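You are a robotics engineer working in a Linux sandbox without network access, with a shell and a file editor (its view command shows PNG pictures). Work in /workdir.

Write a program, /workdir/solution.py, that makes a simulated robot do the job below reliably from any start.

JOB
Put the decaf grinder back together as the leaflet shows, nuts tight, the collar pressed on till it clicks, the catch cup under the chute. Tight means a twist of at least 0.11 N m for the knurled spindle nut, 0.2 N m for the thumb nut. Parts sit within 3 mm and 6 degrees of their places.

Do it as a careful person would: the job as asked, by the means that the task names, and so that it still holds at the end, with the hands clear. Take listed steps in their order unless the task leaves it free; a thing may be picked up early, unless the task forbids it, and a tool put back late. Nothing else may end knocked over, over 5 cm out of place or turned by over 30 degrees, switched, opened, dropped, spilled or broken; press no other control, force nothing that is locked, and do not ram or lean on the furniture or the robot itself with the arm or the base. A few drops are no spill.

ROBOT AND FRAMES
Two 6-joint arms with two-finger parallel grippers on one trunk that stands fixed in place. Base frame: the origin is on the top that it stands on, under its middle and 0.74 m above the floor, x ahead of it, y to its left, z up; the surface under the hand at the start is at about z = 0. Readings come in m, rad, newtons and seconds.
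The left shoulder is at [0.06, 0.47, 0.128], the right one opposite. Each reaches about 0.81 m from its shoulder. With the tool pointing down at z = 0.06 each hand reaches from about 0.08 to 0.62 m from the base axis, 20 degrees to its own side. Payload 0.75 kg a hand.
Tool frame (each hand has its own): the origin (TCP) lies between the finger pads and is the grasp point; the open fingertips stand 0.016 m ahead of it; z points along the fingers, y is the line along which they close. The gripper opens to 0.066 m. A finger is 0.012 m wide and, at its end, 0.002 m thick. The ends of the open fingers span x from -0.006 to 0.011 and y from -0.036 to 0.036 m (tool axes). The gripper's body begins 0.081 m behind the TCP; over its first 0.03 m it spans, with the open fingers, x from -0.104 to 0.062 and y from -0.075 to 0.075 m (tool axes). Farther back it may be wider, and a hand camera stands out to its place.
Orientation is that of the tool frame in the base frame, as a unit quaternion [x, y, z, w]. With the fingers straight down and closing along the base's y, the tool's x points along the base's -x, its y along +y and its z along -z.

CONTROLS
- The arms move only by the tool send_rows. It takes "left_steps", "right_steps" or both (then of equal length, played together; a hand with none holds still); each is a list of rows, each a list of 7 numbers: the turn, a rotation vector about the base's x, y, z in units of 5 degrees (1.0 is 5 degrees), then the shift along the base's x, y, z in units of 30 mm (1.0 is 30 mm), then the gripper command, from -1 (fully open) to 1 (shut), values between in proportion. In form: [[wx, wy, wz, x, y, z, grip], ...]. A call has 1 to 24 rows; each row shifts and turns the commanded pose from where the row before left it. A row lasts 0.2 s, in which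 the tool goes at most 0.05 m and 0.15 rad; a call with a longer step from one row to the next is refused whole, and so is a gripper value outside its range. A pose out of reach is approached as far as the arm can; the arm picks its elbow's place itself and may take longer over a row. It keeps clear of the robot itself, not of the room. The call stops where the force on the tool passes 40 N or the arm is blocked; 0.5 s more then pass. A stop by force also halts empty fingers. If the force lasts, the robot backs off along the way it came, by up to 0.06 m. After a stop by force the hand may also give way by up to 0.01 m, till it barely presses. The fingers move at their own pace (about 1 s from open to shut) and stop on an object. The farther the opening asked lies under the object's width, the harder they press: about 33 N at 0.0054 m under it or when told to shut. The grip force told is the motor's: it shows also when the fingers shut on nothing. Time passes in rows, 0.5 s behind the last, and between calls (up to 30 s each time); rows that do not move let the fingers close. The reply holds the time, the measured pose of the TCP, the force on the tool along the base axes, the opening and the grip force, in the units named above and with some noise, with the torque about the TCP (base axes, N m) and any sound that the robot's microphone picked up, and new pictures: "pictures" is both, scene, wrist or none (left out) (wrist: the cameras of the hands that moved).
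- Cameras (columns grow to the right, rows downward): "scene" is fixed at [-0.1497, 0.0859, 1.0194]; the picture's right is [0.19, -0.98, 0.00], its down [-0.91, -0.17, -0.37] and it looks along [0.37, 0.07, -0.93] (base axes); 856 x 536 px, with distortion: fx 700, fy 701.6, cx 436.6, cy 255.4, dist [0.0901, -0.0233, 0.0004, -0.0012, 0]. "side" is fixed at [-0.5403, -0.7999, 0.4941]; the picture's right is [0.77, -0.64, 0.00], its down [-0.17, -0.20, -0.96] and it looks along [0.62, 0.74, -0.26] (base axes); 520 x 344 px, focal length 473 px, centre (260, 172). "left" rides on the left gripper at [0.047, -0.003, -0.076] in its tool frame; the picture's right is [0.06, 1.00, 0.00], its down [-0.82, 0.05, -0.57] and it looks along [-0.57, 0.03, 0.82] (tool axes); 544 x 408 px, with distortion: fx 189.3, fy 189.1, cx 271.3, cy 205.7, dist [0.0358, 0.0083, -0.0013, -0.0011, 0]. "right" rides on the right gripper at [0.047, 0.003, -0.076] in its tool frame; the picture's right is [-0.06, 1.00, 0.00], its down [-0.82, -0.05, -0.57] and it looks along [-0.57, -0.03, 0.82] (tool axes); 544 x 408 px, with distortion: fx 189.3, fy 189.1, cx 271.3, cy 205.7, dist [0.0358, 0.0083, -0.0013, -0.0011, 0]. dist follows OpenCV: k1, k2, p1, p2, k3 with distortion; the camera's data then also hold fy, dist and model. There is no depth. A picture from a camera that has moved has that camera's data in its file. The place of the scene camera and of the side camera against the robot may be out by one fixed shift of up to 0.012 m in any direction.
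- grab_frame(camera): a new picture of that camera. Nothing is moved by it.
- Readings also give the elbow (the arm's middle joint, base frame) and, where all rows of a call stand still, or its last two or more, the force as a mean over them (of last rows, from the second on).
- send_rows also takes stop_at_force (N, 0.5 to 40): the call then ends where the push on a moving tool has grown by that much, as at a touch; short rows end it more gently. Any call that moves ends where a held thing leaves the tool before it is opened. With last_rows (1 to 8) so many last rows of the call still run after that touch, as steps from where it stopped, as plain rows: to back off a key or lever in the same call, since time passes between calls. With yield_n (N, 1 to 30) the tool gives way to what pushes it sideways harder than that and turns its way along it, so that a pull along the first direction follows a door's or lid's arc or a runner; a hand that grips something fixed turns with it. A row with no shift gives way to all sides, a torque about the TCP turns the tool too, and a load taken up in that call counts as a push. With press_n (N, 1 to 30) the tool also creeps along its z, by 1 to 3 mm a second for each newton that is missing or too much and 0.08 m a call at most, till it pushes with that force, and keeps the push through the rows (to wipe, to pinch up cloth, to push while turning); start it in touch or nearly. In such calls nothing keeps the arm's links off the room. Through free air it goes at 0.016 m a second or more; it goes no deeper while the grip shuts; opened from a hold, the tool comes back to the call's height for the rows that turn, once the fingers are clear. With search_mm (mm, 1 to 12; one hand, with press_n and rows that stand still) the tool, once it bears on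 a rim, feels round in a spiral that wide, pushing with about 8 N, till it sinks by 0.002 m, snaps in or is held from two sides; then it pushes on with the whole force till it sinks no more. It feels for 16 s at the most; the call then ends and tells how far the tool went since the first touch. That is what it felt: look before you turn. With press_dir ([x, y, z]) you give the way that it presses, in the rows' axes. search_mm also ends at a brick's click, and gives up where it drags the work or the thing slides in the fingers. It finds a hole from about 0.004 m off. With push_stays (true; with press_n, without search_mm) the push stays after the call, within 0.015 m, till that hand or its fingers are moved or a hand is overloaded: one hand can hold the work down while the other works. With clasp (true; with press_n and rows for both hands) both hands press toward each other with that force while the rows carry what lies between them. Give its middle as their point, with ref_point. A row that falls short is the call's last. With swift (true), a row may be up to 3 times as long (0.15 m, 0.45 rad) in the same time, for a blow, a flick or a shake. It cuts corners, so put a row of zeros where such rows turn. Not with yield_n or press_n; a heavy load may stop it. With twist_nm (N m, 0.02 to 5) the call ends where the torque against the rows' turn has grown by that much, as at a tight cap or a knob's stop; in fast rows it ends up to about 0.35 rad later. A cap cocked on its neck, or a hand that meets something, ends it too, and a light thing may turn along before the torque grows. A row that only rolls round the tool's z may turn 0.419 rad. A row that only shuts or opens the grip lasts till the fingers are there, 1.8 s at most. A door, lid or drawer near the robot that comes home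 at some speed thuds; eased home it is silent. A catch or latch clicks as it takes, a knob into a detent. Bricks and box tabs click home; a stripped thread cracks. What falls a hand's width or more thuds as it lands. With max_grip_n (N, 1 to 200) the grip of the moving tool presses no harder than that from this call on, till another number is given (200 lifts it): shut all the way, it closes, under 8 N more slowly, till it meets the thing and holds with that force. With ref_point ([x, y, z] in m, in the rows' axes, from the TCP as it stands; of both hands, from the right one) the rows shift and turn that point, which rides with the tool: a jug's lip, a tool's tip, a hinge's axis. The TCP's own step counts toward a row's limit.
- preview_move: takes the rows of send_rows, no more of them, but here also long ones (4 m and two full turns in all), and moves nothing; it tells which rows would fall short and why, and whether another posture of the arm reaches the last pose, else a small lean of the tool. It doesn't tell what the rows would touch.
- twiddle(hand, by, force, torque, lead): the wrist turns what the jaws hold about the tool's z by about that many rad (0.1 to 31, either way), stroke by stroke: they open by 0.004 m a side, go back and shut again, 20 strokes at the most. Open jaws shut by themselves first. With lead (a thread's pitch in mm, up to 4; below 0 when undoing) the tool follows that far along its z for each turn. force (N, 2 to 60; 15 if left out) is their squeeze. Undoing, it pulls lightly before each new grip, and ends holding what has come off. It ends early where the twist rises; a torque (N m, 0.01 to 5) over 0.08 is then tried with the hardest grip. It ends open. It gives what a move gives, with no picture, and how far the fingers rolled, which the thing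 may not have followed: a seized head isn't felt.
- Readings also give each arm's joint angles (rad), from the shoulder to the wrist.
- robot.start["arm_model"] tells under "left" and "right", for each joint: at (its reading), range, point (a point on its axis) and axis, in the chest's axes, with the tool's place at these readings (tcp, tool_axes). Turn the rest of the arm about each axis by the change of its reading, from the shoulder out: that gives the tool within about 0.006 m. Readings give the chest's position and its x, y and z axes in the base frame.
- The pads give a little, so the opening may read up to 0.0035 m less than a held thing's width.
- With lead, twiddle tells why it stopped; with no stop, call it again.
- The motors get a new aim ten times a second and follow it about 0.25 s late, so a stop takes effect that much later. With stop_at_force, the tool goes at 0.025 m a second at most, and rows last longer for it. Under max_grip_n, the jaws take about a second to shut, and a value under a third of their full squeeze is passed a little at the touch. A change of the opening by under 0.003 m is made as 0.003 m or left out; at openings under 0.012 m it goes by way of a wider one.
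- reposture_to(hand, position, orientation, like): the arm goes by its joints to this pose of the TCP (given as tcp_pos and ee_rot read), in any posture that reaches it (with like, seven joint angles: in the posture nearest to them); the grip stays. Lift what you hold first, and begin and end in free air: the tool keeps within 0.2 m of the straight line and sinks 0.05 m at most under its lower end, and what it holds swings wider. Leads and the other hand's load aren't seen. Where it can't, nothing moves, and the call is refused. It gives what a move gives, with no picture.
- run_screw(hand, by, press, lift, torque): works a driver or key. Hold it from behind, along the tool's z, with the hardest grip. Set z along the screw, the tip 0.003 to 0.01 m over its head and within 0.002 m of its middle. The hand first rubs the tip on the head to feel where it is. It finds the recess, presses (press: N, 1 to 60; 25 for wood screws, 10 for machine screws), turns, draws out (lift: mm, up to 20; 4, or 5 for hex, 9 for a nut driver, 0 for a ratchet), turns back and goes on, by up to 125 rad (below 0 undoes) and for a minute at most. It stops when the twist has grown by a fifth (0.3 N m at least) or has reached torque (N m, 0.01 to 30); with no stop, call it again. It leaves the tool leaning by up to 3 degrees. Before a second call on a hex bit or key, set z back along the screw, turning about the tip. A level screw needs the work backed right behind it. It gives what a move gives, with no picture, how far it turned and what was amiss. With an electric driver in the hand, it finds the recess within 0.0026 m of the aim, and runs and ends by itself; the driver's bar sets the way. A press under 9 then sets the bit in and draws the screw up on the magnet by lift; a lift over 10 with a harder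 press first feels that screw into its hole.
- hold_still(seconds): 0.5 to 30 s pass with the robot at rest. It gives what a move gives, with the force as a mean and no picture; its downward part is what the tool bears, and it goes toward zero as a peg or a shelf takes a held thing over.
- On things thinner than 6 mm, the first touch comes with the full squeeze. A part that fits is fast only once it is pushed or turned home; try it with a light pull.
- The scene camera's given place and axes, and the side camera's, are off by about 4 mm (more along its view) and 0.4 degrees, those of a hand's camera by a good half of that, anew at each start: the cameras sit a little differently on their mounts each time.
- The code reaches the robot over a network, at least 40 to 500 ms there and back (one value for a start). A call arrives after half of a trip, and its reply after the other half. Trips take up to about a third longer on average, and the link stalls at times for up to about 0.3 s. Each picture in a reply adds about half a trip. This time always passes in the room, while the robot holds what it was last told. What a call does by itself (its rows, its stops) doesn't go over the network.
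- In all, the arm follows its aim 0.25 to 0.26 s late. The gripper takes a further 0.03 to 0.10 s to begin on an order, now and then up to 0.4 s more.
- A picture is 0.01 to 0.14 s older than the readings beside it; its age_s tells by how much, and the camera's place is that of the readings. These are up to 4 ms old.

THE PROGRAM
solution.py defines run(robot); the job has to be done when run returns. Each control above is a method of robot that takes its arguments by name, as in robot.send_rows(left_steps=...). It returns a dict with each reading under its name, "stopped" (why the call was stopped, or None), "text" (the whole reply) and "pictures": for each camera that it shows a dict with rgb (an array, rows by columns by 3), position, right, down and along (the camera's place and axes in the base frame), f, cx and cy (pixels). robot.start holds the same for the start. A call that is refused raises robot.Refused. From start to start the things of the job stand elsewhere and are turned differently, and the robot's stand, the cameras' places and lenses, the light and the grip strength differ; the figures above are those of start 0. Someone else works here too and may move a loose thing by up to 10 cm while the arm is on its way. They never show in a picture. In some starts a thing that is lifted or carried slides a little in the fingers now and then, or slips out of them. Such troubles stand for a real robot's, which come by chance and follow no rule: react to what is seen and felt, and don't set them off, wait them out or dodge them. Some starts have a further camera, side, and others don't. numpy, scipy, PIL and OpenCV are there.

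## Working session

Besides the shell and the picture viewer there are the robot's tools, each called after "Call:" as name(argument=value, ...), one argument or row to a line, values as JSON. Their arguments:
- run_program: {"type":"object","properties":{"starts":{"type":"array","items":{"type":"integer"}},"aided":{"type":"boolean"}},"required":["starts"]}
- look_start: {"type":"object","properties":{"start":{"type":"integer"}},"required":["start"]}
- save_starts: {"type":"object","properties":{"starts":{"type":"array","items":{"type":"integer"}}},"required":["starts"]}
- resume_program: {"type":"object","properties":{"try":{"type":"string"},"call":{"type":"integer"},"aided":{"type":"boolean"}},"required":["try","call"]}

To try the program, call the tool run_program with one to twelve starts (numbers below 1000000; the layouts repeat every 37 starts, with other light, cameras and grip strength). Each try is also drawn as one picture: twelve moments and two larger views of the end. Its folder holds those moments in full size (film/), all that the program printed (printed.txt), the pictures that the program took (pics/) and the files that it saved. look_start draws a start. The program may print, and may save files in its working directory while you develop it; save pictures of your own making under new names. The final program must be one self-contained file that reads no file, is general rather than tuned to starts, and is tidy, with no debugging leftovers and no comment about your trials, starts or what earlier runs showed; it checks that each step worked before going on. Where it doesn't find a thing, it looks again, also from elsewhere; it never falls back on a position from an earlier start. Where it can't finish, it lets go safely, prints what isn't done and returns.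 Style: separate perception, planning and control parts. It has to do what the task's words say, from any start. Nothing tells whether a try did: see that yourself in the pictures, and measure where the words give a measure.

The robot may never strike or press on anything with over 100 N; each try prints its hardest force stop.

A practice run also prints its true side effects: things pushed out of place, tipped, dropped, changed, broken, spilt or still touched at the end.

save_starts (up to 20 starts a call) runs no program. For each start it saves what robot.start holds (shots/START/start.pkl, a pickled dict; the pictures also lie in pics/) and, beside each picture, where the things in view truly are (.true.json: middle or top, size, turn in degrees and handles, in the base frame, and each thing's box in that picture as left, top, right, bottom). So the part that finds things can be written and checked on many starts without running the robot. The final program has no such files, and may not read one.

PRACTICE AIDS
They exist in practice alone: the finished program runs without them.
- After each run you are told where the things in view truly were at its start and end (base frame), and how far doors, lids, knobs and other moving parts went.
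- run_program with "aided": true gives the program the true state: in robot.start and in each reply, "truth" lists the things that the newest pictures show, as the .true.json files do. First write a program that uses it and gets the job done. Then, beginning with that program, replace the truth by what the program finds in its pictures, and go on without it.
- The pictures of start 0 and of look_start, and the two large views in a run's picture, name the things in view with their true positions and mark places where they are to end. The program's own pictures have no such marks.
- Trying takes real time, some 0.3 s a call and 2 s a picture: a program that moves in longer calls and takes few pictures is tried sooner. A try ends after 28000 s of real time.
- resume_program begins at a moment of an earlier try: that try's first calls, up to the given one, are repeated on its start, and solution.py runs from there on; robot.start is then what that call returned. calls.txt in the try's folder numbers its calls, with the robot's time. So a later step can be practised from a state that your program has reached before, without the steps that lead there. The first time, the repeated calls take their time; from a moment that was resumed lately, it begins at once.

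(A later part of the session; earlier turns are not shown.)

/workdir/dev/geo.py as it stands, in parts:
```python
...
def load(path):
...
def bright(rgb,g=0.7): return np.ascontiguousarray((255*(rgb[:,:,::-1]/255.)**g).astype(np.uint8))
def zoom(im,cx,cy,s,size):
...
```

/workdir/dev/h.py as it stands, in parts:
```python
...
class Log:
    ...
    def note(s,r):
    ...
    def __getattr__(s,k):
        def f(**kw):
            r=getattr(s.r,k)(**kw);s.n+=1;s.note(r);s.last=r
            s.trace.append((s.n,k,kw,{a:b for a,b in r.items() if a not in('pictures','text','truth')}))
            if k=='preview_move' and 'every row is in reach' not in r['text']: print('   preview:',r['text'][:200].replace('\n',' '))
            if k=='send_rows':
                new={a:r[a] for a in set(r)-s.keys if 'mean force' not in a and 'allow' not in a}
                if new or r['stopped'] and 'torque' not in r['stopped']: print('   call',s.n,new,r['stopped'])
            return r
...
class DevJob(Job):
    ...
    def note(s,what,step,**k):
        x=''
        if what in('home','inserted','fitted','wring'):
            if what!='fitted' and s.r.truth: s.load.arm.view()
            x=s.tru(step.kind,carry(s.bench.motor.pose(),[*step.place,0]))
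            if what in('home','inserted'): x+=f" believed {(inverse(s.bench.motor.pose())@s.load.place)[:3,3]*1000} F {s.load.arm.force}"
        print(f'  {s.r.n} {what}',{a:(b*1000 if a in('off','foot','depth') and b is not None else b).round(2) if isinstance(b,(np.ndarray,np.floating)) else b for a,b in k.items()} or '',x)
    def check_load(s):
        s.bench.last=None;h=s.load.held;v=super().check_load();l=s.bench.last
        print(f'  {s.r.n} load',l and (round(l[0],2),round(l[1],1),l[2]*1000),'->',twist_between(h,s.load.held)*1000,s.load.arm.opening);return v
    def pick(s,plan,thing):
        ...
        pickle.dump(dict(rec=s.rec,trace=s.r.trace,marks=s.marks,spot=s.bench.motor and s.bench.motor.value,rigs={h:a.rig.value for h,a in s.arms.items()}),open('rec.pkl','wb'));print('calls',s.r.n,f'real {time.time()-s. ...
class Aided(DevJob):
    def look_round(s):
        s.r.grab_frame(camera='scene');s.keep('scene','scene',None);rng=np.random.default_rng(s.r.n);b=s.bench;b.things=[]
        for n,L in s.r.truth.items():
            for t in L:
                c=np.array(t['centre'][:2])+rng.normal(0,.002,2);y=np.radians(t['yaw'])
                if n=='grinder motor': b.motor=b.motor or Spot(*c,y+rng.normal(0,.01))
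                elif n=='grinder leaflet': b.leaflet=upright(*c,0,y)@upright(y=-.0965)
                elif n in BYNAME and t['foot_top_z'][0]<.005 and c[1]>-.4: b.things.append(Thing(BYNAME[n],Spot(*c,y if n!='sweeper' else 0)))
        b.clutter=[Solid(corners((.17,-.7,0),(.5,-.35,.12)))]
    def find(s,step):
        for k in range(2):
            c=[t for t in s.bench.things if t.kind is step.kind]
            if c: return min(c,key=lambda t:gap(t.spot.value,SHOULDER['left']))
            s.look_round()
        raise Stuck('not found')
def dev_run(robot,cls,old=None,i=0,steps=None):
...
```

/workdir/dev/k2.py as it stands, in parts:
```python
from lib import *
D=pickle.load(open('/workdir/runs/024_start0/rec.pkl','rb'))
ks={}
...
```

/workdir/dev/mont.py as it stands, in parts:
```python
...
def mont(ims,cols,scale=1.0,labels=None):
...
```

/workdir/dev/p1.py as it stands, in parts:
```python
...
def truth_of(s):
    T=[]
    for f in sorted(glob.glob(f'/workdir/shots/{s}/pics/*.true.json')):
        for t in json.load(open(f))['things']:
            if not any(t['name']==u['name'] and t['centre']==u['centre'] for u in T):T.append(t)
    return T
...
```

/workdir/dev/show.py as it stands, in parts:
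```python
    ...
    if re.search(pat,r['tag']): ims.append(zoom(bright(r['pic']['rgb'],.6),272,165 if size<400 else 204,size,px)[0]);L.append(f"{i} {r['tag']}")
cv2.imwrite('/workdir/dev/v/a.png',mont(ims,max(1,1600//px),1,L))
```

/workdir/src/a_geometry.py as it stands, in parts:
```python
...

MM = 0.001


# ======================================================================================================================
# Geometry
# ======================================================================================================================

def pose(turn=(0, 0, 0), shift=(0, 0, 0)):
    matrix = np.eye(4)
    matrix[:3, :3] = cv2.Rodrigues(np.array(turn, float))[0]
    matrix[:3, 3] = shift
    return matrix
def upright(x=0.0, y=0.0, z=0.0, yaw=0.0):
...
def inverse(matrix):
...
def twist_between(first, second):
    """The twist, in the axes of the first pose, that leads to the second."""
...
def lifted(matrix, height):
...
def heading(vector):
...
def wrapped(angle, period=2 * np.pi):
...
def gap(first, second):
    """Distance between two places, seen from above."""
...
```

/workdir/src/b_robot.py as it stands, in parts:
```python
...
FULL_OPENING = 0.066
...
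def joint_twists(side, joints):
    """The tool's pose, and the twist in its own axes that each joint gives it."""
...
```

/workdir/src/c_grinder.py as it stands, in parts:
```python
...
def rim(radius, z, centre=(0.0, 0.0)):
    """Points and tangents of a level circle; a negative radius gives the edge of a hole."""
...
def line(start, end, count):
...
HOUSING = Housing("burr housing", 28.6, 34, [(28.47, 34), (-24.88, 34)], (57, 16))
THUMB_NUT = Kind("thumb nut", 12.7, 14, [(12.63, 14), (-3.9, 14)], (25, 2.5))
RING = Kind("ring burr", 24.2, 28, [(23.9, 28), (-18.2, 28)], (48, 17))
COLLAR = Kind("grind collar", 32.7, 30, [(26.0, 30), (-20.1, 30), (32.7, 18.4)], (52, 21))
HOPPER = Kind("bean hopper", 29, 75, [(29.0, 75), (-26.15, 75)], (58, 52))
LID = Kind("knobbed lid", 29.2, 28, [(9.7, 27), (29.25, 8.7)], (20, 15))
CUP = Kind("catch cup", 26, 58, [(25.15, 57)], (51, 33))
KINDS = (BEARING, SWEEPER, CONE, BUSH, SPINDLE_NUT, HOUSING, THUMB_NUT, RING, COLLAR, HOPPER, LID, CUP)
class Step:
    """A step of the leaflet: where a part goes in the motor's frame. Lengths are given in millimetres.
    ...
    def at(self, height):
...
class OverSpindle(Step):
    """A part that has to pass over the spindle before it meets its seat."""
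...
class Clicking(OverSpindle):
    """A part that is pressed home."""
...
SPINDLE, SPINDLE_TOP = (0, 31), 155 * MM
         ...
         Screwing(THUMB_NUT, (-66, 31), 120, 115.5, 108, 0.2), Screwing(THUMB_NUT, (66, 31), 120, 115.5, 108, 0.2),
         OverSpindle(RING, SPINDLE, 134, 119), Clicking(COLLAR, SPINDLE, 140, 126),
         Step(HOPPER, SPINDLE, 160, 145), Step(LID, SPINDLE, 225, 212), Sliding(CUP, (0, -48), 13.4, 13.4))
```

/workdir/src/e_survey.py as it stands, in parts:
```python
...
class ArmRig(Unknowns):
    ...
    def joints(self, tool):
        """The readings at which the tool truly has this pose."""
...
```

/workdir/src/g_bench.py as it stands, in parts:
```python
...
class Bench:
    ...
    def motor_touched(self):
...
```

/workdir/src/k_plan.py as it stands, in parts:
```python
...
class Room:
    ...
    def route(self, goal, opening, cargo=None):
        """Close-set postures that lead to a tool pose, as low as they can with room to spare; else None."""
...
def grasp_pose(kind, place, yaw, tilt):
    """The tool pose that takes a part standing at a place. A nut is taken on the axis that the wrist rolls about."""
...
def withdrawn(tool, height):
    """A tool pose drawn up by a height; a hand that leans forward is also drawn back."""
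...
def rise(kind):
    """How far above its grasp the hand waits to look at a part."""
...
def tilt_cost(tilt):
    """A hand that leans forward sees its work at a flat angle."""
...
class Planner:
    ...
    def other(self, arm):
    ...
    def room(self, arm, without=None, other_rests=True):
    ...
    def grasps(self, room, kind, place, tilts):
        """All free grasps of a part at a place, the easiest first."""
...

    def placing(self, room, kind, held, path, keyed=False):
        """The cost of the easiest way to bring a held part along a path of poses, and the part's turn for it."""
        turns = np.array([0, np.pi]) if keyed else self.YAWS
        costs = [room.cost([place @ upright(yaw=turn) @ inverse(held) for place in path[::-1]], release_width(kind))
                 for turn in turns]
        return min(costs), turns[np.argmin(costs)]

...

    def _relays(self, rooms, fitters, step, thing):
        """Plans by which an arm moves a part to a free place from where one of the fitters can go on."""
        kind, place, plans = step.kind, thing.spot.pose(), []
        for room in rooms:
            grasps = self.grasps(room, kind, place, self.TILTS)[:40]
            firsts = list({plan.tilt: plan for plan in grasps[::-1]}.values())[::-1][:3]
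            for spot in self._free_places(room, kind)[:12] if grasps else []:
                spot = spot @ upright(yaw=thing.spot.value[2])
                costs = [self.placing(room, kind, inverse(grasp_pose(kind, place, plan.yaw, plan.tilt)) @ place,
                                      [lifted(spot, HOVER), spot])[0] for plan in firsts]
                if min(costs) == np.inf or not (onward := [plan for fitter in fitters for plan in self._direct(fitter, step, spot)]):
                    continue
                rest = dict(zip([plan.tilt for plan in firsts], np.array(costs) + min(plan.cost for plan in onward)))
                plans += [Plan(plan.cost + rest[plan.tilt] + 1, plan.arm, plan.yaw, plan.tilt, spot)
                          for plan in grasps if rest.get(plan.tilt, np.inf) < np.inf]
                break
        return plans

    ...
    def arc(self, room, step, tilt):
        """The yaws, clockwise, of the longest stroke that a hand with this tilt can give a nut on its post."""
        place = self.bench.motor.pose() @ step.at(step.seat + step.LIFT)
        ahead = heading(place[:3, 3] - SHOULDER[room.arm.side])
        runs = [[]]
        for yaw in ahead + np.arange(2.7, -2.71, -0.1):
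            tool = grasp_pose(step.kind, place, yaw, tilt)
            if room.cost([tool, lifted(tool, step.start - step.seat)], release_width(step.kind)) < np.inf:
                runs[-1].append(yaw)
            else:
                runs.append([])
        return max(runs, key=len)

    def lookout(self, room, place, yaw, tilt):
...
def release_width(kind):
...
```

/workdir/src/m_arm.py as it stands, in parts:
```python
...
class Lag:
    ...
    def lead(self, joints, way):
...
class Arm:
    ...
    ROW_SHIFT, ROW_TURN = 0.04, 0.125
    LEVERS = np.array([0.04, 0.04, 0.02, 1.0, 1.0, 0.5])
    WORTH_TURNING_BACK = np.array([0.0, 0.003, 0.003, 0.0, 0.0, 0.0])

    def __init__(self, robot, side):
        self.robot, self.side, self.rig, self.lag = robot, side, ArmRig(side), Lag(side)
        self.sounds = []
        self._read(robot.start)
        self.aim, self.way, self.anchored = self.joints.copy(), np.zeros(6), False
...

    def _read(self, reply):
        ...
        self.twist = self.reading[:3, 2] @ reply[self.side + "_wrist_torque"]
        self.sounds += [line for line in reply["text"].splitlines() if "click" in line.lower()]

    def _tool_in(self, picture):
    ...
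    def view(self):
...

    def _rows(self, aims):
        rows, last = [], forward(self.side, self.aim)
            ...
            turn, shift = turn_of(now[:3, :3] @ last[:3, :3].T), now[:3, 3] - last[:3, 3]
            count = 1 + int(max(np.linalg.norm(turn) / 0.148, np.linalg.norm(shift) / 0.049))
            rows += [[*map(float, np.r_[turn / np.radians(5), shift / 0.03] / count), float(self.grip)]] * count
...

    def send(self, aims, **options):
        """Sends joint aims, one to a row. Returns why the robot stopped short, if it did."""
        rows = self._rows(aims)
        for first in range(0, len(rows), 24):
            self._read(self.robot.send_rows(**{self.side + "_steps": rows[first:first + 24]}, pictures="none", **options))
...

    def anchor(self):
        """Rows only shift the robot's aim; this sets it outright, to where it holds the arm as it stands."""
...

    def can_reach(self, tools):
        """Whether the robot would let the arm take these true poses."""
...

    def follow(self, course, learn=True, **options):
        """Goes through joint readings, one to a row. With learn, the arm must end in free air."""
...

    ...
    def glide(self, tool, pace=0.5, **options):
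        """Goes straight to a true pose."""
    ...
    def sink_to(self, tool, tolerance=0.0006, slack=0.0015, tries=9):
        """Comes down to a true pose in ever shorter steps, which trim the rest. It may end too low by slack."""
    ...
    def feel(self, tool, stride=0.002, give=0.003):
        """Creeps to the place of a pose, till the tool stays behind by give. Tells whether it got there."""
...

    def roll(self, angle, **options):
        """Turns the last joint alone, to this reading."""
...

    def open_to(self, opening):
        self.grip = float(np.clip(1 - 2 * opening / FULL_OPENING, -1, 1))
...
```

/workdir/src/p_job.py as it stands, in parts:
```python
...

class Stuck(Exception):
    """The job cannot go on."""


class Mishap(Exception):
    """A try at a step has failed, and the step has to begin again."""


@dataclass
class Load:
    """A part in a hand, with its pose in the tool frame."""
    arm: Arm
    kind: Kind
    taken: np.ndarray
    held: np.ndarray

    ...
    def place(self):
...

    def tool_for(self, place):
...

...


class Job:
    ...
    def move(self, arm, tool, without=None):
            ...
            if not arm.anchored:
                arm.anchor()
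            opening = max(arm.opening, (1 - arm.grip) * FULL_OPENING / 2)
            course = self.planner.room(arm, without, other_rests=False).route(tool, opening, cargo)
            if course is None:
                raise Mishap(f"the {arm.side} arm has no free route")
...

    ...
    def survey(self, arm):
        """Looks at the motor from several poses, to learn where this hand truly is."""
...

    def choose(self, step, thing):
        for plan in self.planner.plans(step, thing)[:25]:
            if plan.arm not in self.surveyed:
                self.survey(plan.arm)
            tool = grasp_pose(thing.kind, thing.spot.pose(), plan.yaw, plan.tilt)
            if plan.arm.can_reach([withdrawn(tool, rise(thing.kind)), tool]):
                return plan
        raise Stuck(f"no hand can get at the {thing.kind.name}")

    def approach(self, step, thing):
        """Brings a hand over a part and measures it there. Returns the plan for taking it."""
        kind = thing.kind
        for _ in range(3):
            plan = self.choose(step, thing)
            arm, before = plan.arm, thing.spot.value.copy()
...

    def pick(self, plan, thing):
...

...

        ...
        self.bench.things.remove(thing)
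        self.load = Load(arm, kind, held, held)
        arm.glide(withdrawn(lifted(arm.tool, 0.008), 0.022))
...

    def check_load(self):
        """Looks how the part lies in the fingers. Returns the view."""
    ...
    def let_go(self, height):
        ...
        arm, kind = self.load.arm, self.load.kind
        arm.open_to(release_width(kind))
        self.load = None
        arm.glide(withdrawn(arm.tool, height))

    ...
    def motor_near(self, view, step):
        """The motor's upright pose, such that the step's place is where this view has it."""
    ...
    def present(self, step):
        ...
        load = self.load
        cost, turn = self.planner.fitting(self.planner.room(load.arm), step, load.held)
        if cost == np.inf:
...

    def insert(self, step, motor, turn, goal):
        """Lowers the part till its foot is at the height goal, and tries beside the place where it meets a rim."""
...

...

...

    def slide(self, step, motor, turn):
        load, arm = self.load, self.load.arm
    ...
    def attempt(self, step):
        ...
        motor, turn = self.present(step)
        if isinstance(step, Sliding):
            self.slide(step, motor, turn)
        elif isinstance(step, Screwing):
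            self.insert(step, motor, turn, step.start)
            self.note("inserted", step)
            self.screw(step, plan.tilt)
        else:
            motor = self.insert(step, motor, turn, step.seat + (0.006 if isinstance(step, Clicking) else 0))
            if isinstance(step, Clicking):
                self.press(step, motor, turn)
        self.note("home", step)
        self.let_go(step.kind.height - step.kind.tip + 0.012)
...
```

```bash
cd /workdir; cat > dev/k3.py <<'E'
from lib import *
D=pickle.load(open('/workdir/runs/024_start0/rec.pkl','rb'))['rec']
ims=[];L=[]
for s in range(40):
    for cam in ('side',):
        f=f'/workdir/shots/{s}/pics/000_{cam}.true.json'
        try: T=json.load(open(f))['things']
        except Exception: continue
        im=cv2.imread(f.replace('.true.json','.png'))[...,::-1]
        for t in T:
            if t['name'] in('bean hopper','knobbed lid','catch cup') and len(ims)<18:
                b=[v for k,v in t.items() if 'box' in k][0]
                if b[3]-b[1]>(36 if 'lid' not in t['name'] else 19): ims.append(zoom(bright(im,.6),(b[0]+b[2])//2,(b[1]+b[3])//2,60,260)[0]);L.append(t['name'])
cv2.imwrite('/workdir/dev/v/a.png',mont(ims,6,1,L));print(len(ims))
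E
python3 dev/k3.py
```

```text
Traceback (most recent call last):
  File "/workdir/dev/k3.py", line 12, in <module>
    b=[v for k,v in t.items() if 'box' in k][0]
      ~~~~~~~~~~~~~~~~~~~~~~~~~~~~~~~~~~~~~~^^^
IndexError: list index out of range
```

```bash
cd /workdir; python3 -c "
import json
T=json.load(open('shots/0/pics/000_scene.true.json'));print(T.keys());print([t for t in T['things'] if t['name'] in('bean hopper','knobbed lid','grinder motor')])"
```

```text
dict_keys(['time_s', 'things'])
[{'name': 'grinder motor', 'centre': [0.324, 0.17, 0.078], 'size': [0.19, 0.182, 0.155], 'yaw': -90.0, 'tilt': 0, 'foot_top_z': [0.0, 0.155], 'box': [373, 125, 513, 274]}, {'name': 'bean hopper', 'centre': [0.339, -0.202, 0.038], 'size': [0.058, 0.057, 0.075], 'yaw': -71.0, 'tilt': 0, 'foot_top_z': [0.0, 0.075], 'box': [665, 208, 719, 260]}, {'name': 'knobbed lid', 'centre': [0.155, 0.011, 0.014], 'size': [0.058, 0.058, 0.028], 'yaw': 133.0, 'tilt': 0, 'foot_top_z': [0.0, 0.028], 'box': [508, 311, 548, 350]}]
```

```bash
cd /workdir; sed -i "s/b=\[v for k,v in t.items() if 'box' in k\]\[0\]/b=t.get('box',[0]*4)/" dev/k3.py; python3 dev/k3.py
```

```text
18
```

View /workdir/dev/v/a.png

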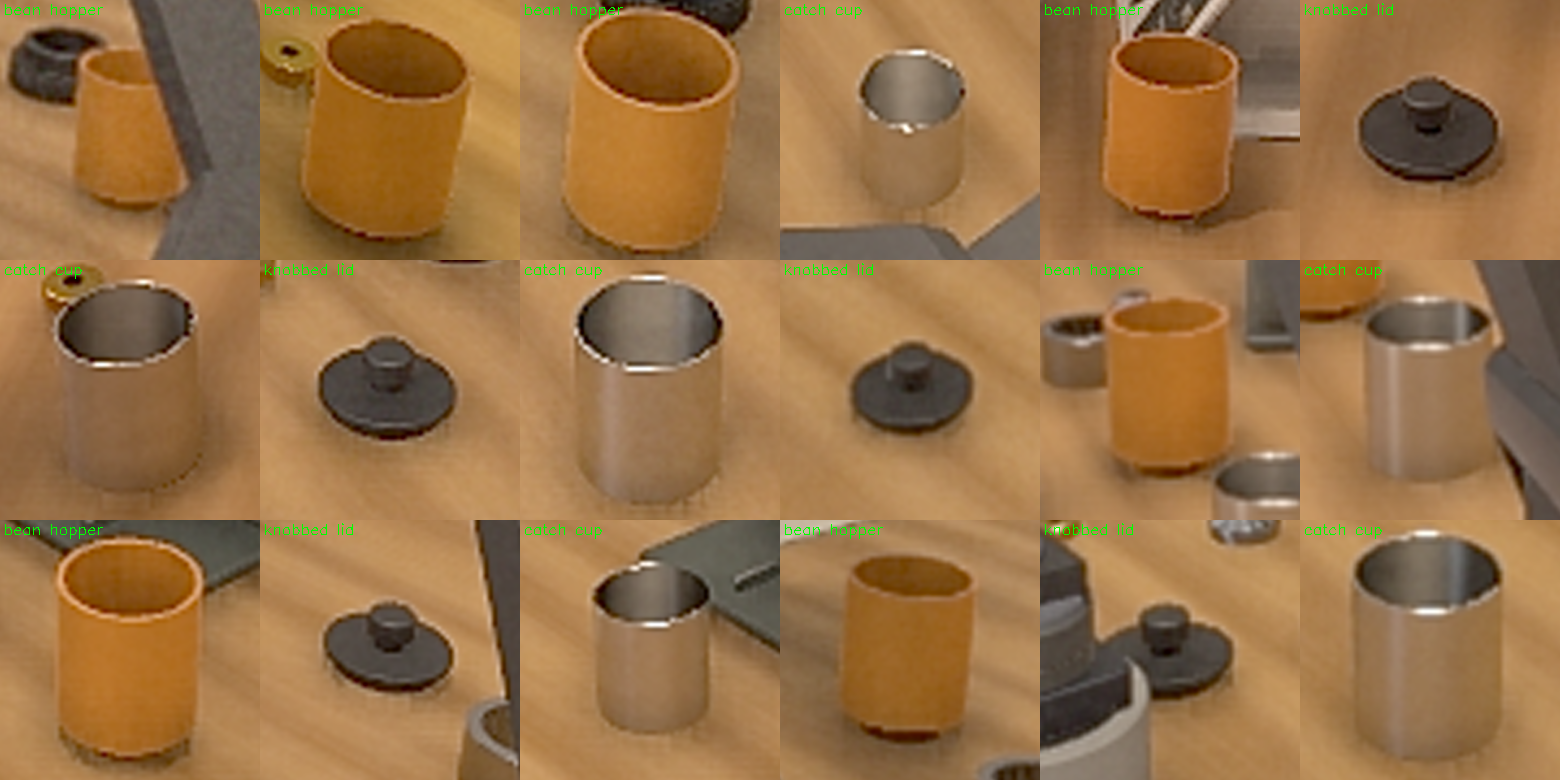

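```bash
cd /workdir; python3 - <<'E'
p='src/m_arm.py';s=open(p).read()
s=s.replace('''        self.sounds += [line for line in reply["text"].splitlines() if "click" in line.lower()]
''','''        self.heard += reply.get("heard") or ""
''').replace("        self.sounds = []\n",'        self.heard = ""\n')
s=s.replace('''    def _rows(self, aims):''','''    def _rows(self, aims, most_turn=0.148, most_shift=0.049):''')
s=s.replace("np.linalg.norm(turn) / 0.148, np.linalg.norm(shift) / 0.049","np.linalg.norm(turn) / most_turn, np.linalg.norm(shift) / most_shift")
s=s.replace('''    def send(self, aims, **options):''','''    def send(self, aims, most_turn=0.148, **options):''').replace("        rows = self._rows(aims)\n","        rows = self._rows(aims, most_turn)\n")
a=s.index("    def can_reach(");b=s.index("    def follow(")
s=s[:a]+'''    def can_reach(self, course):
        """Whether the robot would let the arm go through these joint readings."""
        stops = np.array(course)[np.unique(np.linspace(0, len(course) - 1, 12).astype(int))]
        reply = self.robot.preview_move(**{self.side + "_steps": self._rows(stops, np.inf, np.inf)})
        return "every row is in reach" in reply["text"]

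'''+s[b:]
a=s.index("    def roll(");b=s.index("    def open_to(")
s=s[:a]+'''    def push(self, force, rest):
        """Loads the joints, from an aim at which they rest, so that the tool pushes with a force and no torque."""
        tool, twists = joint_twists(self.side, self.joints)
        return self.send([rest + twists[3:].T @ tool[:3, :3].T @ force / self.STIFFNESS])

    def is_held_down(self):
        """Pulls up lightly, and tells whether the tool stays."""
        self.anchor()
        height = self.tool[2, 3]
        self.send([self.aim] * 5, press_n=2.0, press_dir=[0.0, 0.0, 1.0])
        stays = self.tool[2, 3] < height + 0.004
        self.anchor()
        return stays

    def roll(self, angle, fast=False, **options):
        """Turns the last joint alone."""
        self.way[5] = np.sign(angle)
        return self.send([self.aim + np.eye(6)[5] * angle], 0.41 if fast else 0.148, **options)

'''+s[b:]
s=s.replace('''    WORTH_TURNING_BACK =''','''    STIFFNESS = np.array([280.0, 280.0, 280.0, 60.0, 60.0, 25.0])
    WORTH_TURNING_BACK =''')
s+='''

class NutRunner:
    """Runs a nut down its post with one hand, stroke by stroke, and tightens it.

    arc: the yaws of the hand between which it is free, clockwise. locate: a function that measures the motor's pose.
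    """

    def __init__(self, arm, step, tilt, arc, locate):
        self.arm, self.step, self.tilt, self.arc, self.locate = arm, step, tilt, arc, locate
        self.motor = None
        self.turned, self.needed = 0.0, 2 * np.pi * (step.start - step.seat) / step.PITCH
        self.idle_twists = [0.05]

    @property
    def yaw(self):
        return np.mean(self.arc) + wrapped(heading(-self.arm.tool[:3, 0]) - np.mean(self.arc))

    def swing(self, angle, fast=False, **options):
        """Turns the hand about the post, by its last joint alone if that lies on the post's axis."""
        arm, post = self.arm, self.motor @ self.step.at(0)
        tool, yaw = arm.tool, self.yaw
        if np.hypot(*tool[:2, 2]) < 0.05 and gap(tool[:3, 3], post[:3, 3]) < 0.0022:
            stopped = arm.roll(angle, fast, **options)
        else:
            angles = np.linspace(0, angle, 2 + int(abs(angle) / arm.ROW_TURN))[1:]
            course = [arm.rig.joints(post @ upright(yaw=each) @ inverse(post) @ tool) for each in angles]
            stopped = arm.follow(course, learn=False, **options)
        if arm.grip == 1:
            self.turned += yaw - self.yaw
        return stopped

    def engage(self, motor):
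        """Gives the nut its first stroke. Tells whether the thread has taken it."""
        self.motor, self.turned = motor, 0.0
        self.swing(self.arc[1] - self.yaw, twist_nm=0.15)
        return self.arm.is_held_down()

    def regrip(self, look):
        arm, step = self.arm, self.step
        arm.open_to(release_width(step.kind))
        self.swing(self.arc[0] - self.yaw, fast=True)
        if look:
            self.motor = self.locate()
        grasp = grasp_pose(step.kind, self.motor @ step.at(step.seat + step.LIFT), self.arc[0], self.tilt)
        arm.sink_to(grasp, tolerance=0.0009, slack=0.0018, tries=5)
        arm.open_to(0.0)
        if abs(arm.opening - step.kind.width) > 0.004:
            raise Mishap(f"the {step.kind.name} is not on its post")

    def stroke(self):
        """Turns the nut as far as the hand can, fast while its seat is far. Tells whether it met resistance."""
        free = min(self.yaw - self.arc[1], self.needed - 2.5 - self.turned)
        stopped = free > 0.3 and self.swing(-free, fast=True, twist_nm=0.15)
        if not stopped and self.yaw > self.arc[1] + 0.3:
            stopped = self.swing(self.arc[1] - self.yaw, twist_nm=0.1)
        if not stopped:
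            self.idle_twists.append(-self.arm.twist)
        return bool(stopped)

    def wring(self, wanted):
        """Turns on by little steps, till the twist is as wanted or the fingers slide. Returns the highest twist."""
        arm, idle = self.arm, max(0.04, np.median(self.idle_twists))
        start, twists = arm.tool[:3, 3], [0.0]
        while len(twists) < 16 and self.yaw > self.arc[1] and gap(arm.tool[:3, 3], start) < 0.002 and twists[-1] < wanted:
            if self.swing(-0.05):
                break
            twists.append(-arm.twist - idle)
        self.last = twists
        return max(twists)

    def run(self):
        """Ends with the nut tight and still in the fingers."""
        step, firm_tries, look = self.step, 0, True
        for count in range(40):
            self.regrip(look or count % 3 == 0)
            before = self.turned
            look = self.stroke()
            if look and (self.turned > self.needed - 4 or self.turned < before + 0.6):
                twist = self.wring(step.twist + 0.1)
                firm_tries += twist > step.twist + 0.04
                if twist > step.twist + 0.1 or firm_tries == 2:
                    return
            if self.turned > self.needed + 15:
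                break
        raise Stuck(f"the {step.kind.name} does not get tight")
'''
open(p,'w').write(s)

p='src/k_plan.py';s=open(p).read()
a=s.index("    def placing(");b=s.index("    def _relays(")
s=s[:a]+'''    def placing(self, room, kind, held, path, turns=YAWS):
        """The cost of the easiest way to bring a held part along a path of poses, and the part's turn for it."""
        costs = [room.cost([place @ upright(yaw=turn) @ inverse(held) for place in path[::-1]], release_width(kind))
                 for turn in turns]
        return min(costs), turns[np.argmin(costs)]

    def fitting(self, room, step, held, tilt):
        """The same for the path of a step. A nut begins early in the arc of its strokes."""
        path = [self.bench.motor.pose() @ place for place in step.path()]
        if not isinstance(step, Screwing):
            return self.placing(room, step.kind, held, path, (0, np.pi) if step.kind is HOUSING else self.YAWS)
        first, last = self.arc(room, step, tilt)
        if first - last < 0.9:
            return np.inf, 0.0
        yaws = np.linspace(first, last, 11)[:5]
        cost, turn = self.placing(room, step.kind, held, path, yaws - heading(-(path[0] @ inverse(held))[:3, 0]))
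        return cost + 10 / (first - last) - 1.8, turn

    def _direct(self, room, step, place):
        """Plans by which one arm takes a part from a place and fits it."""
        kind, known, plans = step.kind, {}, []
        for plan in self.grasps(room, kind, place, self.NUT_TILTS if isinstance(step, Screwing) else self.TILTS):
            key = (plan.tilt, plan.yaw if kind is HOUSING else None)
            if key not in known:
                held = inverse(grasp_pose(kind, place, plan.yaw, plan.tilt)) @ place
                known[key] = self.fitting(room, step, held, plan.tilt)[0]
            plan.cost += known[key] + (8 if plan.tilt and isinstance(step, Screwing) else 0.5 * tilt_cost(plan.tilt))
            if plan.cost < np.inf:
                plans.append(plan)
        return plans

'''+s[b:]
s=s.replace('''"""The yaws, clockwise, of the longest stroke that a hand with this tilt can give a nut on its post."""''','''"""The first and last yaw of the longest clockwise stroke that a hand with this tilt can give a nut."""''')
s=s.replace('''        return max(runs, key=len)
''','''        longest = max(runs, key=len) or [ahead]
        return longest[0], longest[-1]
''')
open(p,'w').write(s)

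p='src/c_grinder.py';s=open(p).read()
s=s.replace("(48, 17))","(48, 20.5))").replace("OverSpindle(RING, SPINDLE, 134, 119), Clicking(COLLAR, SPINDLE, 140, 126),","OverSpindle(RING, SPINDLE, 134, 114), Clicking(COLLAR, SPINDLE, 140, 126),")
s=s.replace("Step(HOPPER, SPINDLE, 160, 145), Step(LID, SPINDLE, 225, 212)","OverSpindle(HOPPER, SPINDLE, 156, 144), Step(LID, SPINDLE, 220, 213)")
open(p,'w').write(s)

p='src/p_job.py';s=open(p).read()
s=s.replace('''class Stuck(Exception):
    """The job cannot go on."""


class Mishap(Exception):
    """A try at a step has failed, and the step has to begin again."""


''','')
s=s.replace('''    kind: Kind
    taken: np.ndarray''','''    kind: Kind
    tilt: float
    taken: np.ndarray''').replace("Load(arm, kind, held, held)","Load(arm, kind, plan.tilt, held, held)")
a=s.index("    def choose(");b=s.index("    def approach(")
s=s[:a]+'''    def choose(self, step, thing):
        """The easiest plan for a part that the robot agrees to."""
        for plan in self.planner.plans(step, thing)[:25]:
            arm = plan.arm
            if arm not in self.surveyed:
                self.survey(arm)
            self.rest(self.planner.other(arm))
            tool = grasp_pose(thing.kind, thing.spot.pose(), plan.yaw, plan.tilt)
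            course = self.planner.room(arm).route(withdrawn(tool, rise(thing.kind)), FULL_OPENING)
            if course is not None and arm.can_reach([*course, arm.rig.joints(tool)]):
                return plan
        raise Stuck(f"no hand can get at the {thing.kind.name}")

'''+s[b:]
s=s.replace('''        arm.open_to(release_width(kind))
        self.load = None
''','''        arm.anchor()
        arm.open_to(release_width(kind))
        self.load = None
''')
s=s.replace("self.planner.fitting(self.planner.room(load.arm), step, load.held)","self.planner.fitting(self.planner.room(load.arm), step, load.held, load.tilt)")
a=s.index("    def insert(");b=s.index("    def slide(")
s=s[:a]+'''    def locate(self, arm, step):
        self.bench.motor_touched()
        return self.motor_near(arm.view(), step)

    def lower(self, step, motor, goal):
        """Lets the part down from its entry till it rests. Tells whether its foot has come to the height goal."""
        load, arm = self.load, self.load.arm

        def down_to(height):
            return lifted(arm.tool, height - load.place[2, 3])

        free = arm.feel(down_to(max(step.entry - 0.008, goal - 0.006)))
        if free and step.entry - goal > 0.02:
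            arm.glide(down_to(goal + 0.006), pace=0.25, learn=False)
        if free:
            arm.feel(down_to(goal - 0.008))
        self.note("try", step, free=free, foot=load.place[2, 3], force=arm.force)
        return load.place[2, 3] < goal + min(0.003, (step.entry - goal) / 2 + 0.0015)

    def insert(self, step, motor, turn, goal, takes=None):
        """Puts the part down to the height goal, and tries beside its place where it meets a rim.

        takes: a further test of each try, as a function of the motor's pose.
        """
        load, arm = self.load, self.load.arm
        for number, nudge in enumerate(self.NUDGES):
            def tool_at(height):
                return load.tool_for(motor @ upright(*nudge) @ step.at(height) @ turn)

            if number % 5 == 0:
                arm.glide(tool_at(step.entry + 0.009), pace=0.3)
                motor = self.motor_near(self.check_load(), step)
            arm.sink_to(tool_at(step.entry + 0.003))
            if self.lower(step, motor, goal) and (takes is None or takes(motor)):
                return motor
            arm.glide(lifted(arm.tool, max(0.002, step.entry + 0.007 - load.place[2, 3])), pace=0.25)
            arm.glide(tool_at(step.entry + 0.007))
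        raise Mishap(f"the {step.kind.name} does not go into its place")

    def screw(self, step, motor, turn):
        arm, tilt = self.load.arm, self.load.tilt
        arc = self.planner.arc(self.planner.room(arm), step, tilt)
        runner = NutRunner(arm, step, tilt, arc, lambda: self.locate(arm, step))
        self.insert(step, motor, turn, step.start, runner.engage)
        self.note("inserted", step, arc=np.array(arc))
        runner.run()

    def press(self, step, motor, turn):
        """Sets the part on, and presses it ever harder till it clicks."""
        arm = self.load.arm
        arm.heard = ""
        self.insert(step, motor, turn, step.seat + 0.003)
        arm.anchor()
        rest = arm.joints + arm.lag.lead(arm.joints, np.array([0, 1, 1, 0, 0, 0]))
        for force in np.arange(6, 40, 3):
            if "snap" in arm.heard or "click" in arm.heard:
                return
            stopped = arm.push(np.array([0, 0, -force]), rest)
            self.note("press", step, push=force, force=arm.force, foot=self.load.place[2, 3], heard=arm.heard)
            if stopped:
                break
        if not arm.is_held_down():
            raise Mishap(f"the {step.kind.name} has not clicked")

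'''+s[b:]
a=s.index("        if isinstance(step, Sliding):\n            self.slide");b=s.index('        self.note("home"')
s=s[:a]+'''        if isinstance(step, Sliding):
            self.slide(step, motor, turn)
        elif isinstance(step, Screwing):
            self.screw(step, motor, turn)
        elif isinstance(step, Clicking):
            self.press(step, motor, turn)
        else:
            self.insert(step, motor, turn, step.seat)
'''+s[b:]
open(p,'w').write(s)
p='src/a_geometry.py';s=open(p).read()
s=s.replace('''MM = 0.001

''','''MM = 0.001


class Stuck(Exception):
    """The job cannot go on."""


class Mishap(Exception):
    """A try at a step has failed, and the step has to begin again."""

''',1)
open(p,'w').write(s)

p='dev/h.py';s=open(p).read()
s=s.replace("class Aided(DevJob):",'''def _wrap(name,fmt):
    old=getattr(NutRunner,name)
    def f(s,*a,**k):
        t=time.time();r=old(s,*a,**k);print(f'   {s.arm.robot.n} {name}',fmt(s,r),f'{time.time()-t:.0f}s');return r
    setattr(NutRunner,name,f)
_wrap('stroke',lambda s,r:f'{s.turned:.1f} twist {s.arm.twist:.2f} {r}')
_wrap('wring',lambda s,r:f'{np.array(s.last)} {s.arm.opening}')
_wrap('engage',lambda s,r:f'{r} turned {s.turned:.1f}')
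class Aided(DevJob):''')
s=s.replace("if new or r['stopped'] and 'torque' not in r['stopped']","new={a:b for a,b in new.items() if 'torque' not in str(b)}\n                if new or r['stopped'] and 'torque' not in r['stopped']")
s=s.replace("print(f'  {s.r.n} load',l and (round(l[0],2),round(l[1],1),l[2]*1000),'->',twist_between(h,s.load.held)*1000,s.load.arm.opening);return v",
 "print(f'  {s.r.n} load',l and f'q {l[0]:.2f} s {l[1]:.0f} {(l[2]*1000).round(1)}',s.load.arm.opening);return v")
s=s.replace("print(f'  {s.r.n} {what}',{a:(b*1000 if a in('off','foot','depth') and b is not None else b).round(2) if isinstance(b,(np.ndarray,np.floating)) else b for a,b in k.items()} or '',x)",
 "print(f'  {s.r.n} {what}',' '.join(f'{a} {np.round(b*(1000 if a in (\"off\",\"foot\") else 1),2) if isinstance(b,(np.ndarray,np.floating)) else b}' for a,b in k.items()),x)")
s=s.replace("print('   preview:',r['text'][:200]","print('   preview:',r['text'][20:120]")
open(p,'w').write(s)
E
cat > dev/r.py <<'E'
STEPS=STEPS[5:7]+STEPS[8:]
def run(robot): dev_run(robot,Aided)
E
dev/mk.sh dev/h.py dev/r.py; python3 dev/p1.py 1 2 3
```

```text
1 [0.39 0.18] -94 l1 l1 l2 l1 l2 l0 r3>l1 r5t4>l1 l2t-2 l2t-4 r1>l0 l0 l3t-6 21s
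2 [0.34 0.16] -90 l1 l1 l1 l2 l4t-2>l1 l0 r3>l1 l1 l1t2 l2t-4 l3t-6 r1>l0 l2t-4 16s
3 [0.38 0.17] -87 l1 l1 l1 l1 l2 l0 l2 l5t-2>l1 l1 l0 l0 l3t-6 l2t-4 14s
```

Call:
run_program(
  starts=[2],
  aided=true,
)

```text
start 2: the program ran to its end; ended at 299 s after 191 calls; force stops 1, the hardest at 42 N; side effects: none; picture: runs/025_start2/film.png
truly, at the start (base frame, m): grinder motor middle [0.342, 0.158, 0.078], turned -90.0 degrees; brass bearing middle [0.251, 0.371, 0.004], turned -10.0 degrees; sweeper middle [0.275, 0.428, 0.005], turned 105.0 degrees; cone burr middle [0.169, 0.171, 0.01], turned -99.0 degrees; red bush middle [0.183, 0.397, 0.005], turned 159.0 degrees; burr housing middle [0.438, 0.397, 0.017], turned -84.0 degrees; ring burr middle [0.522, 0.058, 0.014], turned 73.0 degrees; bean hopper middle [0.173, -0.192, 0.038], turned 158.0 degrees; knobbed lid middle [0.495, -0.124, 0.014], turned 12.0 degrees; catch cup middle [0.384, -0.006, 0.029], turned 75.0 degrees; knurled spindle nut middle [0.191, 0.453, 0.006], turned -166.0 degrees; thumb nut middle [0.306, -0.249, 0.007], turned -4.0 degrees; thumb nut middle [0.173, 0.086, 0.007], turned 2.0 degrees; grind collar middle [0.299, -0.129, 0.015], turned 8.0 degrees; grinder leaflet middle [0.612, 0.364, 0.133], turned -90.0 degrees; tap handle middle [0.275, -0.43, 0.07], turned 90.0 degrees
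truly, at the end (base frame, m): grinder motor middle [0.329, 0.098, 0.078], turned -78.0 degrees; brass bearing middle [0.251, 0.371, 0.004], turned -10.0 degrees; sweeper middle [0.275, 0.428, 0.005], turned 105.0 degrees; cone burr middle [0.169, 0.171, 0.01], turned -99.0 degrees; red bush middle [0.183, 0.397, 0.005], turned 159.0 degrees; burr housing middle [0.359, 0.104, 0.117], turned -78.0 degrees; ring burr middle [0.522, 0.058, 0.014], turned 73.0 degrees; bean hopper middle [0.173, -0.192, 0.038], turned 158.0 degrees; knobbed lid middle [0.495, -0.124, 0.014], turned 12.0 degrees; catch cup middle [0.386, -0.014, 0.029], turned 73.0 degrees; knurled spindle nut middle [0.191, 0.453, 0.006], turned -166.0 degrees; thumb nut middle [0.306, -0.249, 0.007], turned -4.0 degrees; thumb nut middle [0.346, 0.169, 0.122], turned 27.0 degrees; grind collar middle [0.299, -0.129, 0.015], turned 8.0 degrees; tap handle middle [0.275, -0.43, 0.07], turned 90.0 degrees; tap handle middle [0.335, -0.43, 0.07], turned 90.0 degrees
is now the measured one'} stopped in row 7 (left hand): the held thing left the tool; the commanded pose is now the measured one
   174 stroke 7.5 twist -0.00 True 4s
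   call 176 {'left hand out of reach, approached as far as the arm can': 'row 8 (row 8: joint 6 at its end (1 is at the shoulder); short by 0.002 m and 0.105 rad)'} None
   call 177 {'left hand out of reach, approached as far as the arm can': 'row 1 (row 1: joint 6 at its end (1 is at the shoulder); short by 0.002 m and 0.07 rad)'} None
   call 179 {'stopped in row 6 (left hand)': 'the force on the tool passed its limit at 42 N (the readings are from after the stop); the commanded pose is now the measured one', 'stops so far': '1, the hardest at 42 N'} stopped in row 6 (left hand): the force on the tool passed its limit at 42 N (the readings are from after the stop); the commanded pose is now the measured one
   call 181 {'left hand out of reach, approached as far as the arm can': 'row 7 (row 7: joint 6 at its end (1 is at the shoulder); short by 0.003 m and 0.14 rad)', 'stops so far': '1, the hardest at 42 N'} None
   call 182 {'stops so far': '1, the hardest at 42 N'} None
   call 183 {'stops so far': '1, the hardest at 42 N'} None
   call 184 {'left hand out of reach, approached as far as the arm can': 'row 16 (row 16: joint 6 at its end (1 is at the shoulder); short by 0.003 m and 0.105 rad)', 'stops so far': '1, the hardest at 42 N'} None
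   call 185 {'stops so far': '1, the hardest at 42 N'} None
   call 186 {'stops so far': '1, the hardest at 42 N'} None
Trying again: the thumb nut is not on its post.
   call 187 {'stops so far': '1, the hardest at 42 N'} None
   call 188 {'stops so far': '1, the hardest at 42 N'} None
   call 189 {'stops so far': '1, the hardest at 42 N'} None
   ~~~~~~~~~~~^^^^^^
  File "solution.py", line 1702, in fit
    self.set_down(self.planner._free_places(self.planner.room(self.load.arm), step.kind)[0])
    ~~~~~~~~~~~~~^^^^^^^^^^^^^^^^^^^^^^^^^^^^^^^^^^^^^^^^^^^^^^^^^^^^^^^^^^^^^^^^^^^^^^^^^^^
  File "solution.py", line 1585, in set_down
    self.check_load()
    ~~~~~~~~~~~~~~~^^
  File "solution.py", line 1789, in check_load
    s.bench.last=None;h=s.load.held;v=super().check_load();l=s.bench.last
                                      ~~~~~~~~~~~~~~~~~~^^
  File "solution.py", line 1561, in check_load
    raise Mishap(f"the {load.kind.name} has slipped out of the fingers")
<run_path>.Mishap: the thumb nut has slipped out of the fingers

calls 190 real 246s
```

```bash
cd /workdir; cut -c1-190 runs/025_start2/printed.txt | head -42; python3 dev/tr.py 025_start2 145 180
```

```text
== burr housing call 17 real 20s
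  20 plan left cost 0.1 yaw -0.66 tilt 0.0 None at [  436.39   399.1  -1457.97] [[0.438, 0.397, 0.017]]
  31 load q 0.85 s 2 [ 6.1 -0.  -7.8  0.3  0.5 -0.1] 0.0563
  33 load q 0.75 s 2 [ 8.3 -0.2 -8.5  0.3  0.6 -0.1] 0.0563
  35 load q 0.79 s 2 [10.2  0.  -8.6  0.4  0.6 -0.1] 0.0563
  53 try free True foot 99.15 force [ 4.2 -3.7 16. ] 
  54 home  true local [ 0. 32.] z [0.1, 0.134] tilt 0 yaw -90.0 (age 0) believed [ 0.9  31.3  99.52] F [ 4.2 -3.7 16. ]
  58 fitted off [ 0.43  0.32 -0.22] quality 0.7400000095367432 true local [ 0. 32.] z [0.1, 0.134] tilt 0 yaw -90.0 (age 0)
== thumb nut call 58 real 59s
  61 plan left cost 1.2 yaw -1.31 tilt 0.0 None at [173.15  87.43  34.91] [[0.306, -0.249, 0.007], [0.173, 0.086, 0.007]]
  71 load q 0.81 s 5 [34.9  9.  -0.7  0.   0.2  0.7] 0.024
  74 load q 0.71 s 6 [-56.4 -13.4   0.1   0.3  -0.8  -0.1] 0.0238
  76 load q 0.74 s 2 [12.1  2.2  0.7  0.2 -0.3  0.1] 0.0238
  84 try free False foot 115.63 force [ 2.4  0.  14.1] 
   89 engage True turned -0.2 7s
  90 inserted arc [ 2.04 -3.36] true local [-66.  30.] z [0.115, 0.13] tilt 0 yaw 156.0 (age 0) believed [-62.78  30.96 114.82] F [ 1.  -1.4 -3.9]
   call 98 {'left hand out of reach, approached as far as the arm can': 'row 2 (row 2: joint 6 at its end (1 is at the shoulder); short by 0.001 m and 0.227 rad)'} stopped in row 3 (left han
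   99 stroke -0.4 twist 0.07 True 2s
   109 wring [ 0.   -0.05 -0.02 -0.03  0.01 -0.02  0.05  0.05 -0.04  0.05  0.07] 0.0238 11s
   call 117 {'left hand out of reach, approached as far as the arm can': 'row 2 (row 2: joint 6 at its end (1 is at the shoulder); short by 0.001 m and 0.209 rad)'} None
   call 118 {'left hand out of reach, approached as far as the arm can': 'row 1 (row 1: joint 6 at its end (1 is at the shoulder); short by 0.001 m and 0.122 rad)'} None
   118 stroke -0.3 twist 0.02 False 2s
   call 126 {'left hand out of reach, approached as far as the arm can': 'row 2 (row 2: joint 6 at its end (1 is at the shoulder); short by 0.001 m and 0.227 rad)'} None
   call 127 {'left hand out of reach, approached as far as the arm can': 'row 1 (row 1: joint 6 at its end (1 is at the shoulder); short by 0.001 m and 0.122 rad)'} None
   127 stroke -0.7 twist 0.05 False 2s
   call 132 {'left hand out of reach, approached as far as the arm can': 'row 2 (row 2: joint 6 at its end (1 is at the shoulder); short by 0.001 m and 0.209 rad)'} None
   call 133 {'left hand out of reach, approached as far as the arm can': 'row 1 (row 1: joint 6 at its end (1 is at the shoulder); short by 0.001 m and 0.122 rad)'} None
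   133 stroke -1.1 twist 0.07 False 2s
   call 143 {'left hand out of reach, approached as far as the arm can': 'row 2 (row 2: joint 6 at its end (1 is at the shoulder); short by 0.001 m and 0.227 rad)'} stopped in row 3 (left ha
   144 stroke 1.9 twist -0.04 True 5s
   call 146 {'left hand out of reach, approached as far as the arm can': 'row 24 (row 24: joint 6 at its end (1 is at the shoulder); short by 0.002 m and 0.122 rad)'} None
   call 147 {'left hand out of reach, approached as far as the arm can': 'row 1 (row 1: joint 6 at its end (1 is at the shoulder); short by 0.0 m and 0.122 rad)'} None
   call 149 {'left hand out of reach, approached as far as the arm can': 'row 1 (row 1: joint 6 at its end (1 is at the shoulder); short by 0.003 m and 0.105 rad)'} None
   call 150 {'left hand out of reach, approached as far as the arm can': 'row 1 (row 1: joint 6 at its end (1 is at the shoulder); short by 0.003 m and 0.07 rad)'} None
   call 151 {'left hand out of reach, approached as far as the arm can': 'row 1 (row 1: joint 6 at its end (1 is at the shoulder); short by 0.003 m and 0.122 rad)'} None
   call 152 {'left hand out of reach, approached as far as the arm can': 'row 1 (row 1: joint 6 at its end (1 is at the shoulder); short by 0.004 m and 0.14 rad)'} None
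   call 153 {'left hand out of reach, approached as far as the arm can': 'row 1 (row 1: joint 6 at its end (1 is at the shoulder); short by 0.002 m and 0.07 rad)'} None
   call 155 {'left hand out of reach, approached as far as the arm can': 'row 2 (row 2: joint 6 at its end (1 is at the shoulder); short by 0.002 m and 0.122 rad)'} None
   call 156 {'stopped in row 9 (left hand)': 'the held thing left the tool; the commanded pose is now the measured one'} stopped in row 9 (left hand): the held thing left the tool; the comma
   157 stroke 6.7 twist -0.00 True 9s
   call 159 {'left hand out of reach, approached as far as the arm can': 'row 12 (row 12: joint 6 at its end (1 is at the shoulder); short by 0.001 m and 0.087 rad)'} None
   call 160 {'left hand out of reach, approached as far as the arm can': 'row 1 (row 1: joint 6 at its end (1 is at the shoulder); short by 0.002 m and 0.122 rad)'} None
145 send_rows 1 cmd [0. 0. 0.] local [-54.15  33.92 128.54] axis [-6. 26.] F [3.6, -2.4, 1.2] open 0.0348 
146 send_rows 24 cmd [ 1.69 -2.76 -5.26] local [-51.33  34.94 128.48] axis [-22.  49.] F [-4.6, 6.0, -3.2] open 0.035 
147 send_rows 22 cmd [-0.9   9.99  9.51] local [-51.33  34.94 128.58] axis [-22.  49.] F [-4.5, 5.2, -3.2] open 0.035 
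149 send_rows 9 cmd [-3.21 -4.28 -0.3 ] local [-51.57  35.2  128.59] axis [-14.  43.] F [-0.8, 1.9, 0.8] open 0.035 
150 send_rows 5 cmd [-0.1   3.86 -0.09] local [-51.67  35.4  128.59] axis [-15.  41.] F [-3.5, 2.9, -0.3] open 0.0348 
151 send_rows 5 cmd [-0.16  2.78 -0.01] local [-51.69  35.47 128.74] axis [-10.  38.] F [-2.5, 1.7, 1.6] open 0.0348 
152 send_rows 5 cmd [-0.19  2.41 -0.02] local [-52.48  36.45 128.49] axis [-5. 36.] F [-0.3, -1.4, 3.2] open 0.0348 
153 send_rows 6 cmd [-0.52  1.99  0.06] local [-53.31  36.47 128.46] axis [-5. 31.] F [-6.7, 4.8, -1.5] open 0.0348 
154 send_rows 1 cmd [0. 0. 0.] local [-55.51  38.76 128.31] axis [-8. 35.] F [0.8, 1.2, 5.2] open 0.0238 
155 send_rows 24 cmd [ 1.47  6.56 -8.94] local [-55.42  38.83 128.28] axis [-3. 35.] F [-9.2, 6.3, 7.5] open 0.0238 
156 send_rows 24 cmd [ 2.4  -9.3   8.42] local [-39.59  31.86 128.74] axis [ 89. -13.] F [-1.9, 1.4, -1.2] open 0.0 stopped in row 9 (left hand): the held thing left the tool; the commanded pose is now the measured one
157 reposture_to 1 cmd [0 0 0] local [-41.84  23.75 135.77] axis [126. -49.] F [-9.0, 1.3, -3.0] open 0.0 
158 send_rows 1 cmd [0. 0. 0.] local [-45.81  27.08 136.01] axis [111. -43.] F [-4.2, 2.5, 1.1] open 0.035 
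159 send_rows 24 cmd [ 3.78  4.21 10.77] local [-47.52  29.61 139.86] axis [119. -42.] F [12.3, -4.6, 4.4] open 0.0405 
160 send_rows 24 cmd [ -2.45  32.07 -10.22] local [-47.92  29.81 139.94] axis [120. -44.] F [15.7, -7.8, 6.9] open 0.0409 
161 send_rows 6 cmd [-12.88  -3.2   10.19] local [-48.34  29.7  140.11] axis [123. -47.] F [12.5, -6.8, 7.0] open 0.0411 
163 send_rows 24 cmd [  4.14 -20.3    2.18] local [-44.89  38.72 144.17] axis [  41. -207.] F [8.8, 7.2, 9.2] open 0.0341 
164 send_rows 17 cmd [-1.32 14.75 -7.91] local [-49.95  23.76 127.75] axis [144.  13.] F [0.7, 1.8, 5.2] open 0.0356 
165 send_rows 24 cmd [ 4.95  5.33 -9.69] local [-48.02  24.97 122.36] axis [149.   2.] F [-6.9, 6.0, 10.1] open 0.0367 
166 send_rows 4 cmd [1.05 3.45 0.55] local [-48.09  24.88 122.4 ] axis [149.   9.] F [-6.2, 6.0, 11.1] open 0.0367 
167 send_rows 24 cmd [2.77 1.62 1.99] local [-48.57  29.54 124.18] axis [157.  16.] F [-5.7, 5.9, 10.8] open 0.0383 
168 send_rows 6 cmd [1.38 5.79 3.05] local [-48.57  29.52 124.36] axis [159.  17.] F [-6.1, 4.6, 10.7] open 0.0381 
169 send_rows 24 cmd [0.74 0.51 0.56] local [-50.27  37.25 126.65] axis [177.  37.] F [2.1, 4.8, 11.0] open 0.0385 
170 send_rows 7 cmd [0.47 6.47 3.65] local [-50.26  37.25 126.65] axis [177.  39.] F [3.7, 3.6, 11.0] open 0.0385 
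171 send_rows 24 cmd [ 0.37 -0.4  -1.14] local [-53.25  43.68 126.28] axis [182.  51.] F [3.3, 3.1, 2.7] open 0.0354 
172 send_rows 8 cmd [-1.59  6.54  3.96] local [-54.03  44.   124.59] axis [181.  52.] F [5.3, 1.0, 7.4] open 0.0348 
173 send_rows 1 cmd [0. 0. 0.] local [-57.96  47.47 124.2 ] axis [175.  62.] F [5.1, 5.1, 3.0] open 0.022 
174 send_rows 24 cmd [-10.39 -22.5   -4.07] local [-43.04  35.83 124.93] axis [ 149. -344.] F [7.1, -4.1, 2.5] open 0.0 stopped in row 7 (left hand): the held thing left the tool; the commanded pose is now the measured one
175 send_rows 1 cmd [0. 0. 0.] local [-42.37  34.63 128.5 ] axis [ 152. -341.] F [1.3, -1.4, 2.8] open 0.035 
176 send_rows 24 cmd [ 9.53 42.99 -8.98] local [-51.83  33.47 128.39] axis [ 81. -88.] F [0.1, 7.2, 7.7] open 0.0405 
177 send_rows 13 cmd [-20.08 -17.79  23.51] local [-51.93  33.46 128.28] axis [ 84. -87.] F [-1.6, 4.2, 7.0] open 0.0405 
179 send_rows 24 cmd [  7.66 -12.54  -8.16] local [ -7.47   9.93 131.78] axis [ 359. -231.] F [0.0, -0.9, 2.7] open 0.0414 stopped in row 6 (left hand): the force on the tool passed its limit at 42 N (the readings are from after the stop); the commanded pose is now the measured one
180 reposture_to 1 cmd [0 0 0] local [-54.19  -7.99 142.71] axis [  12. -344.] F [-8.9, 5.5, -2.5] open 0.0427 
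```

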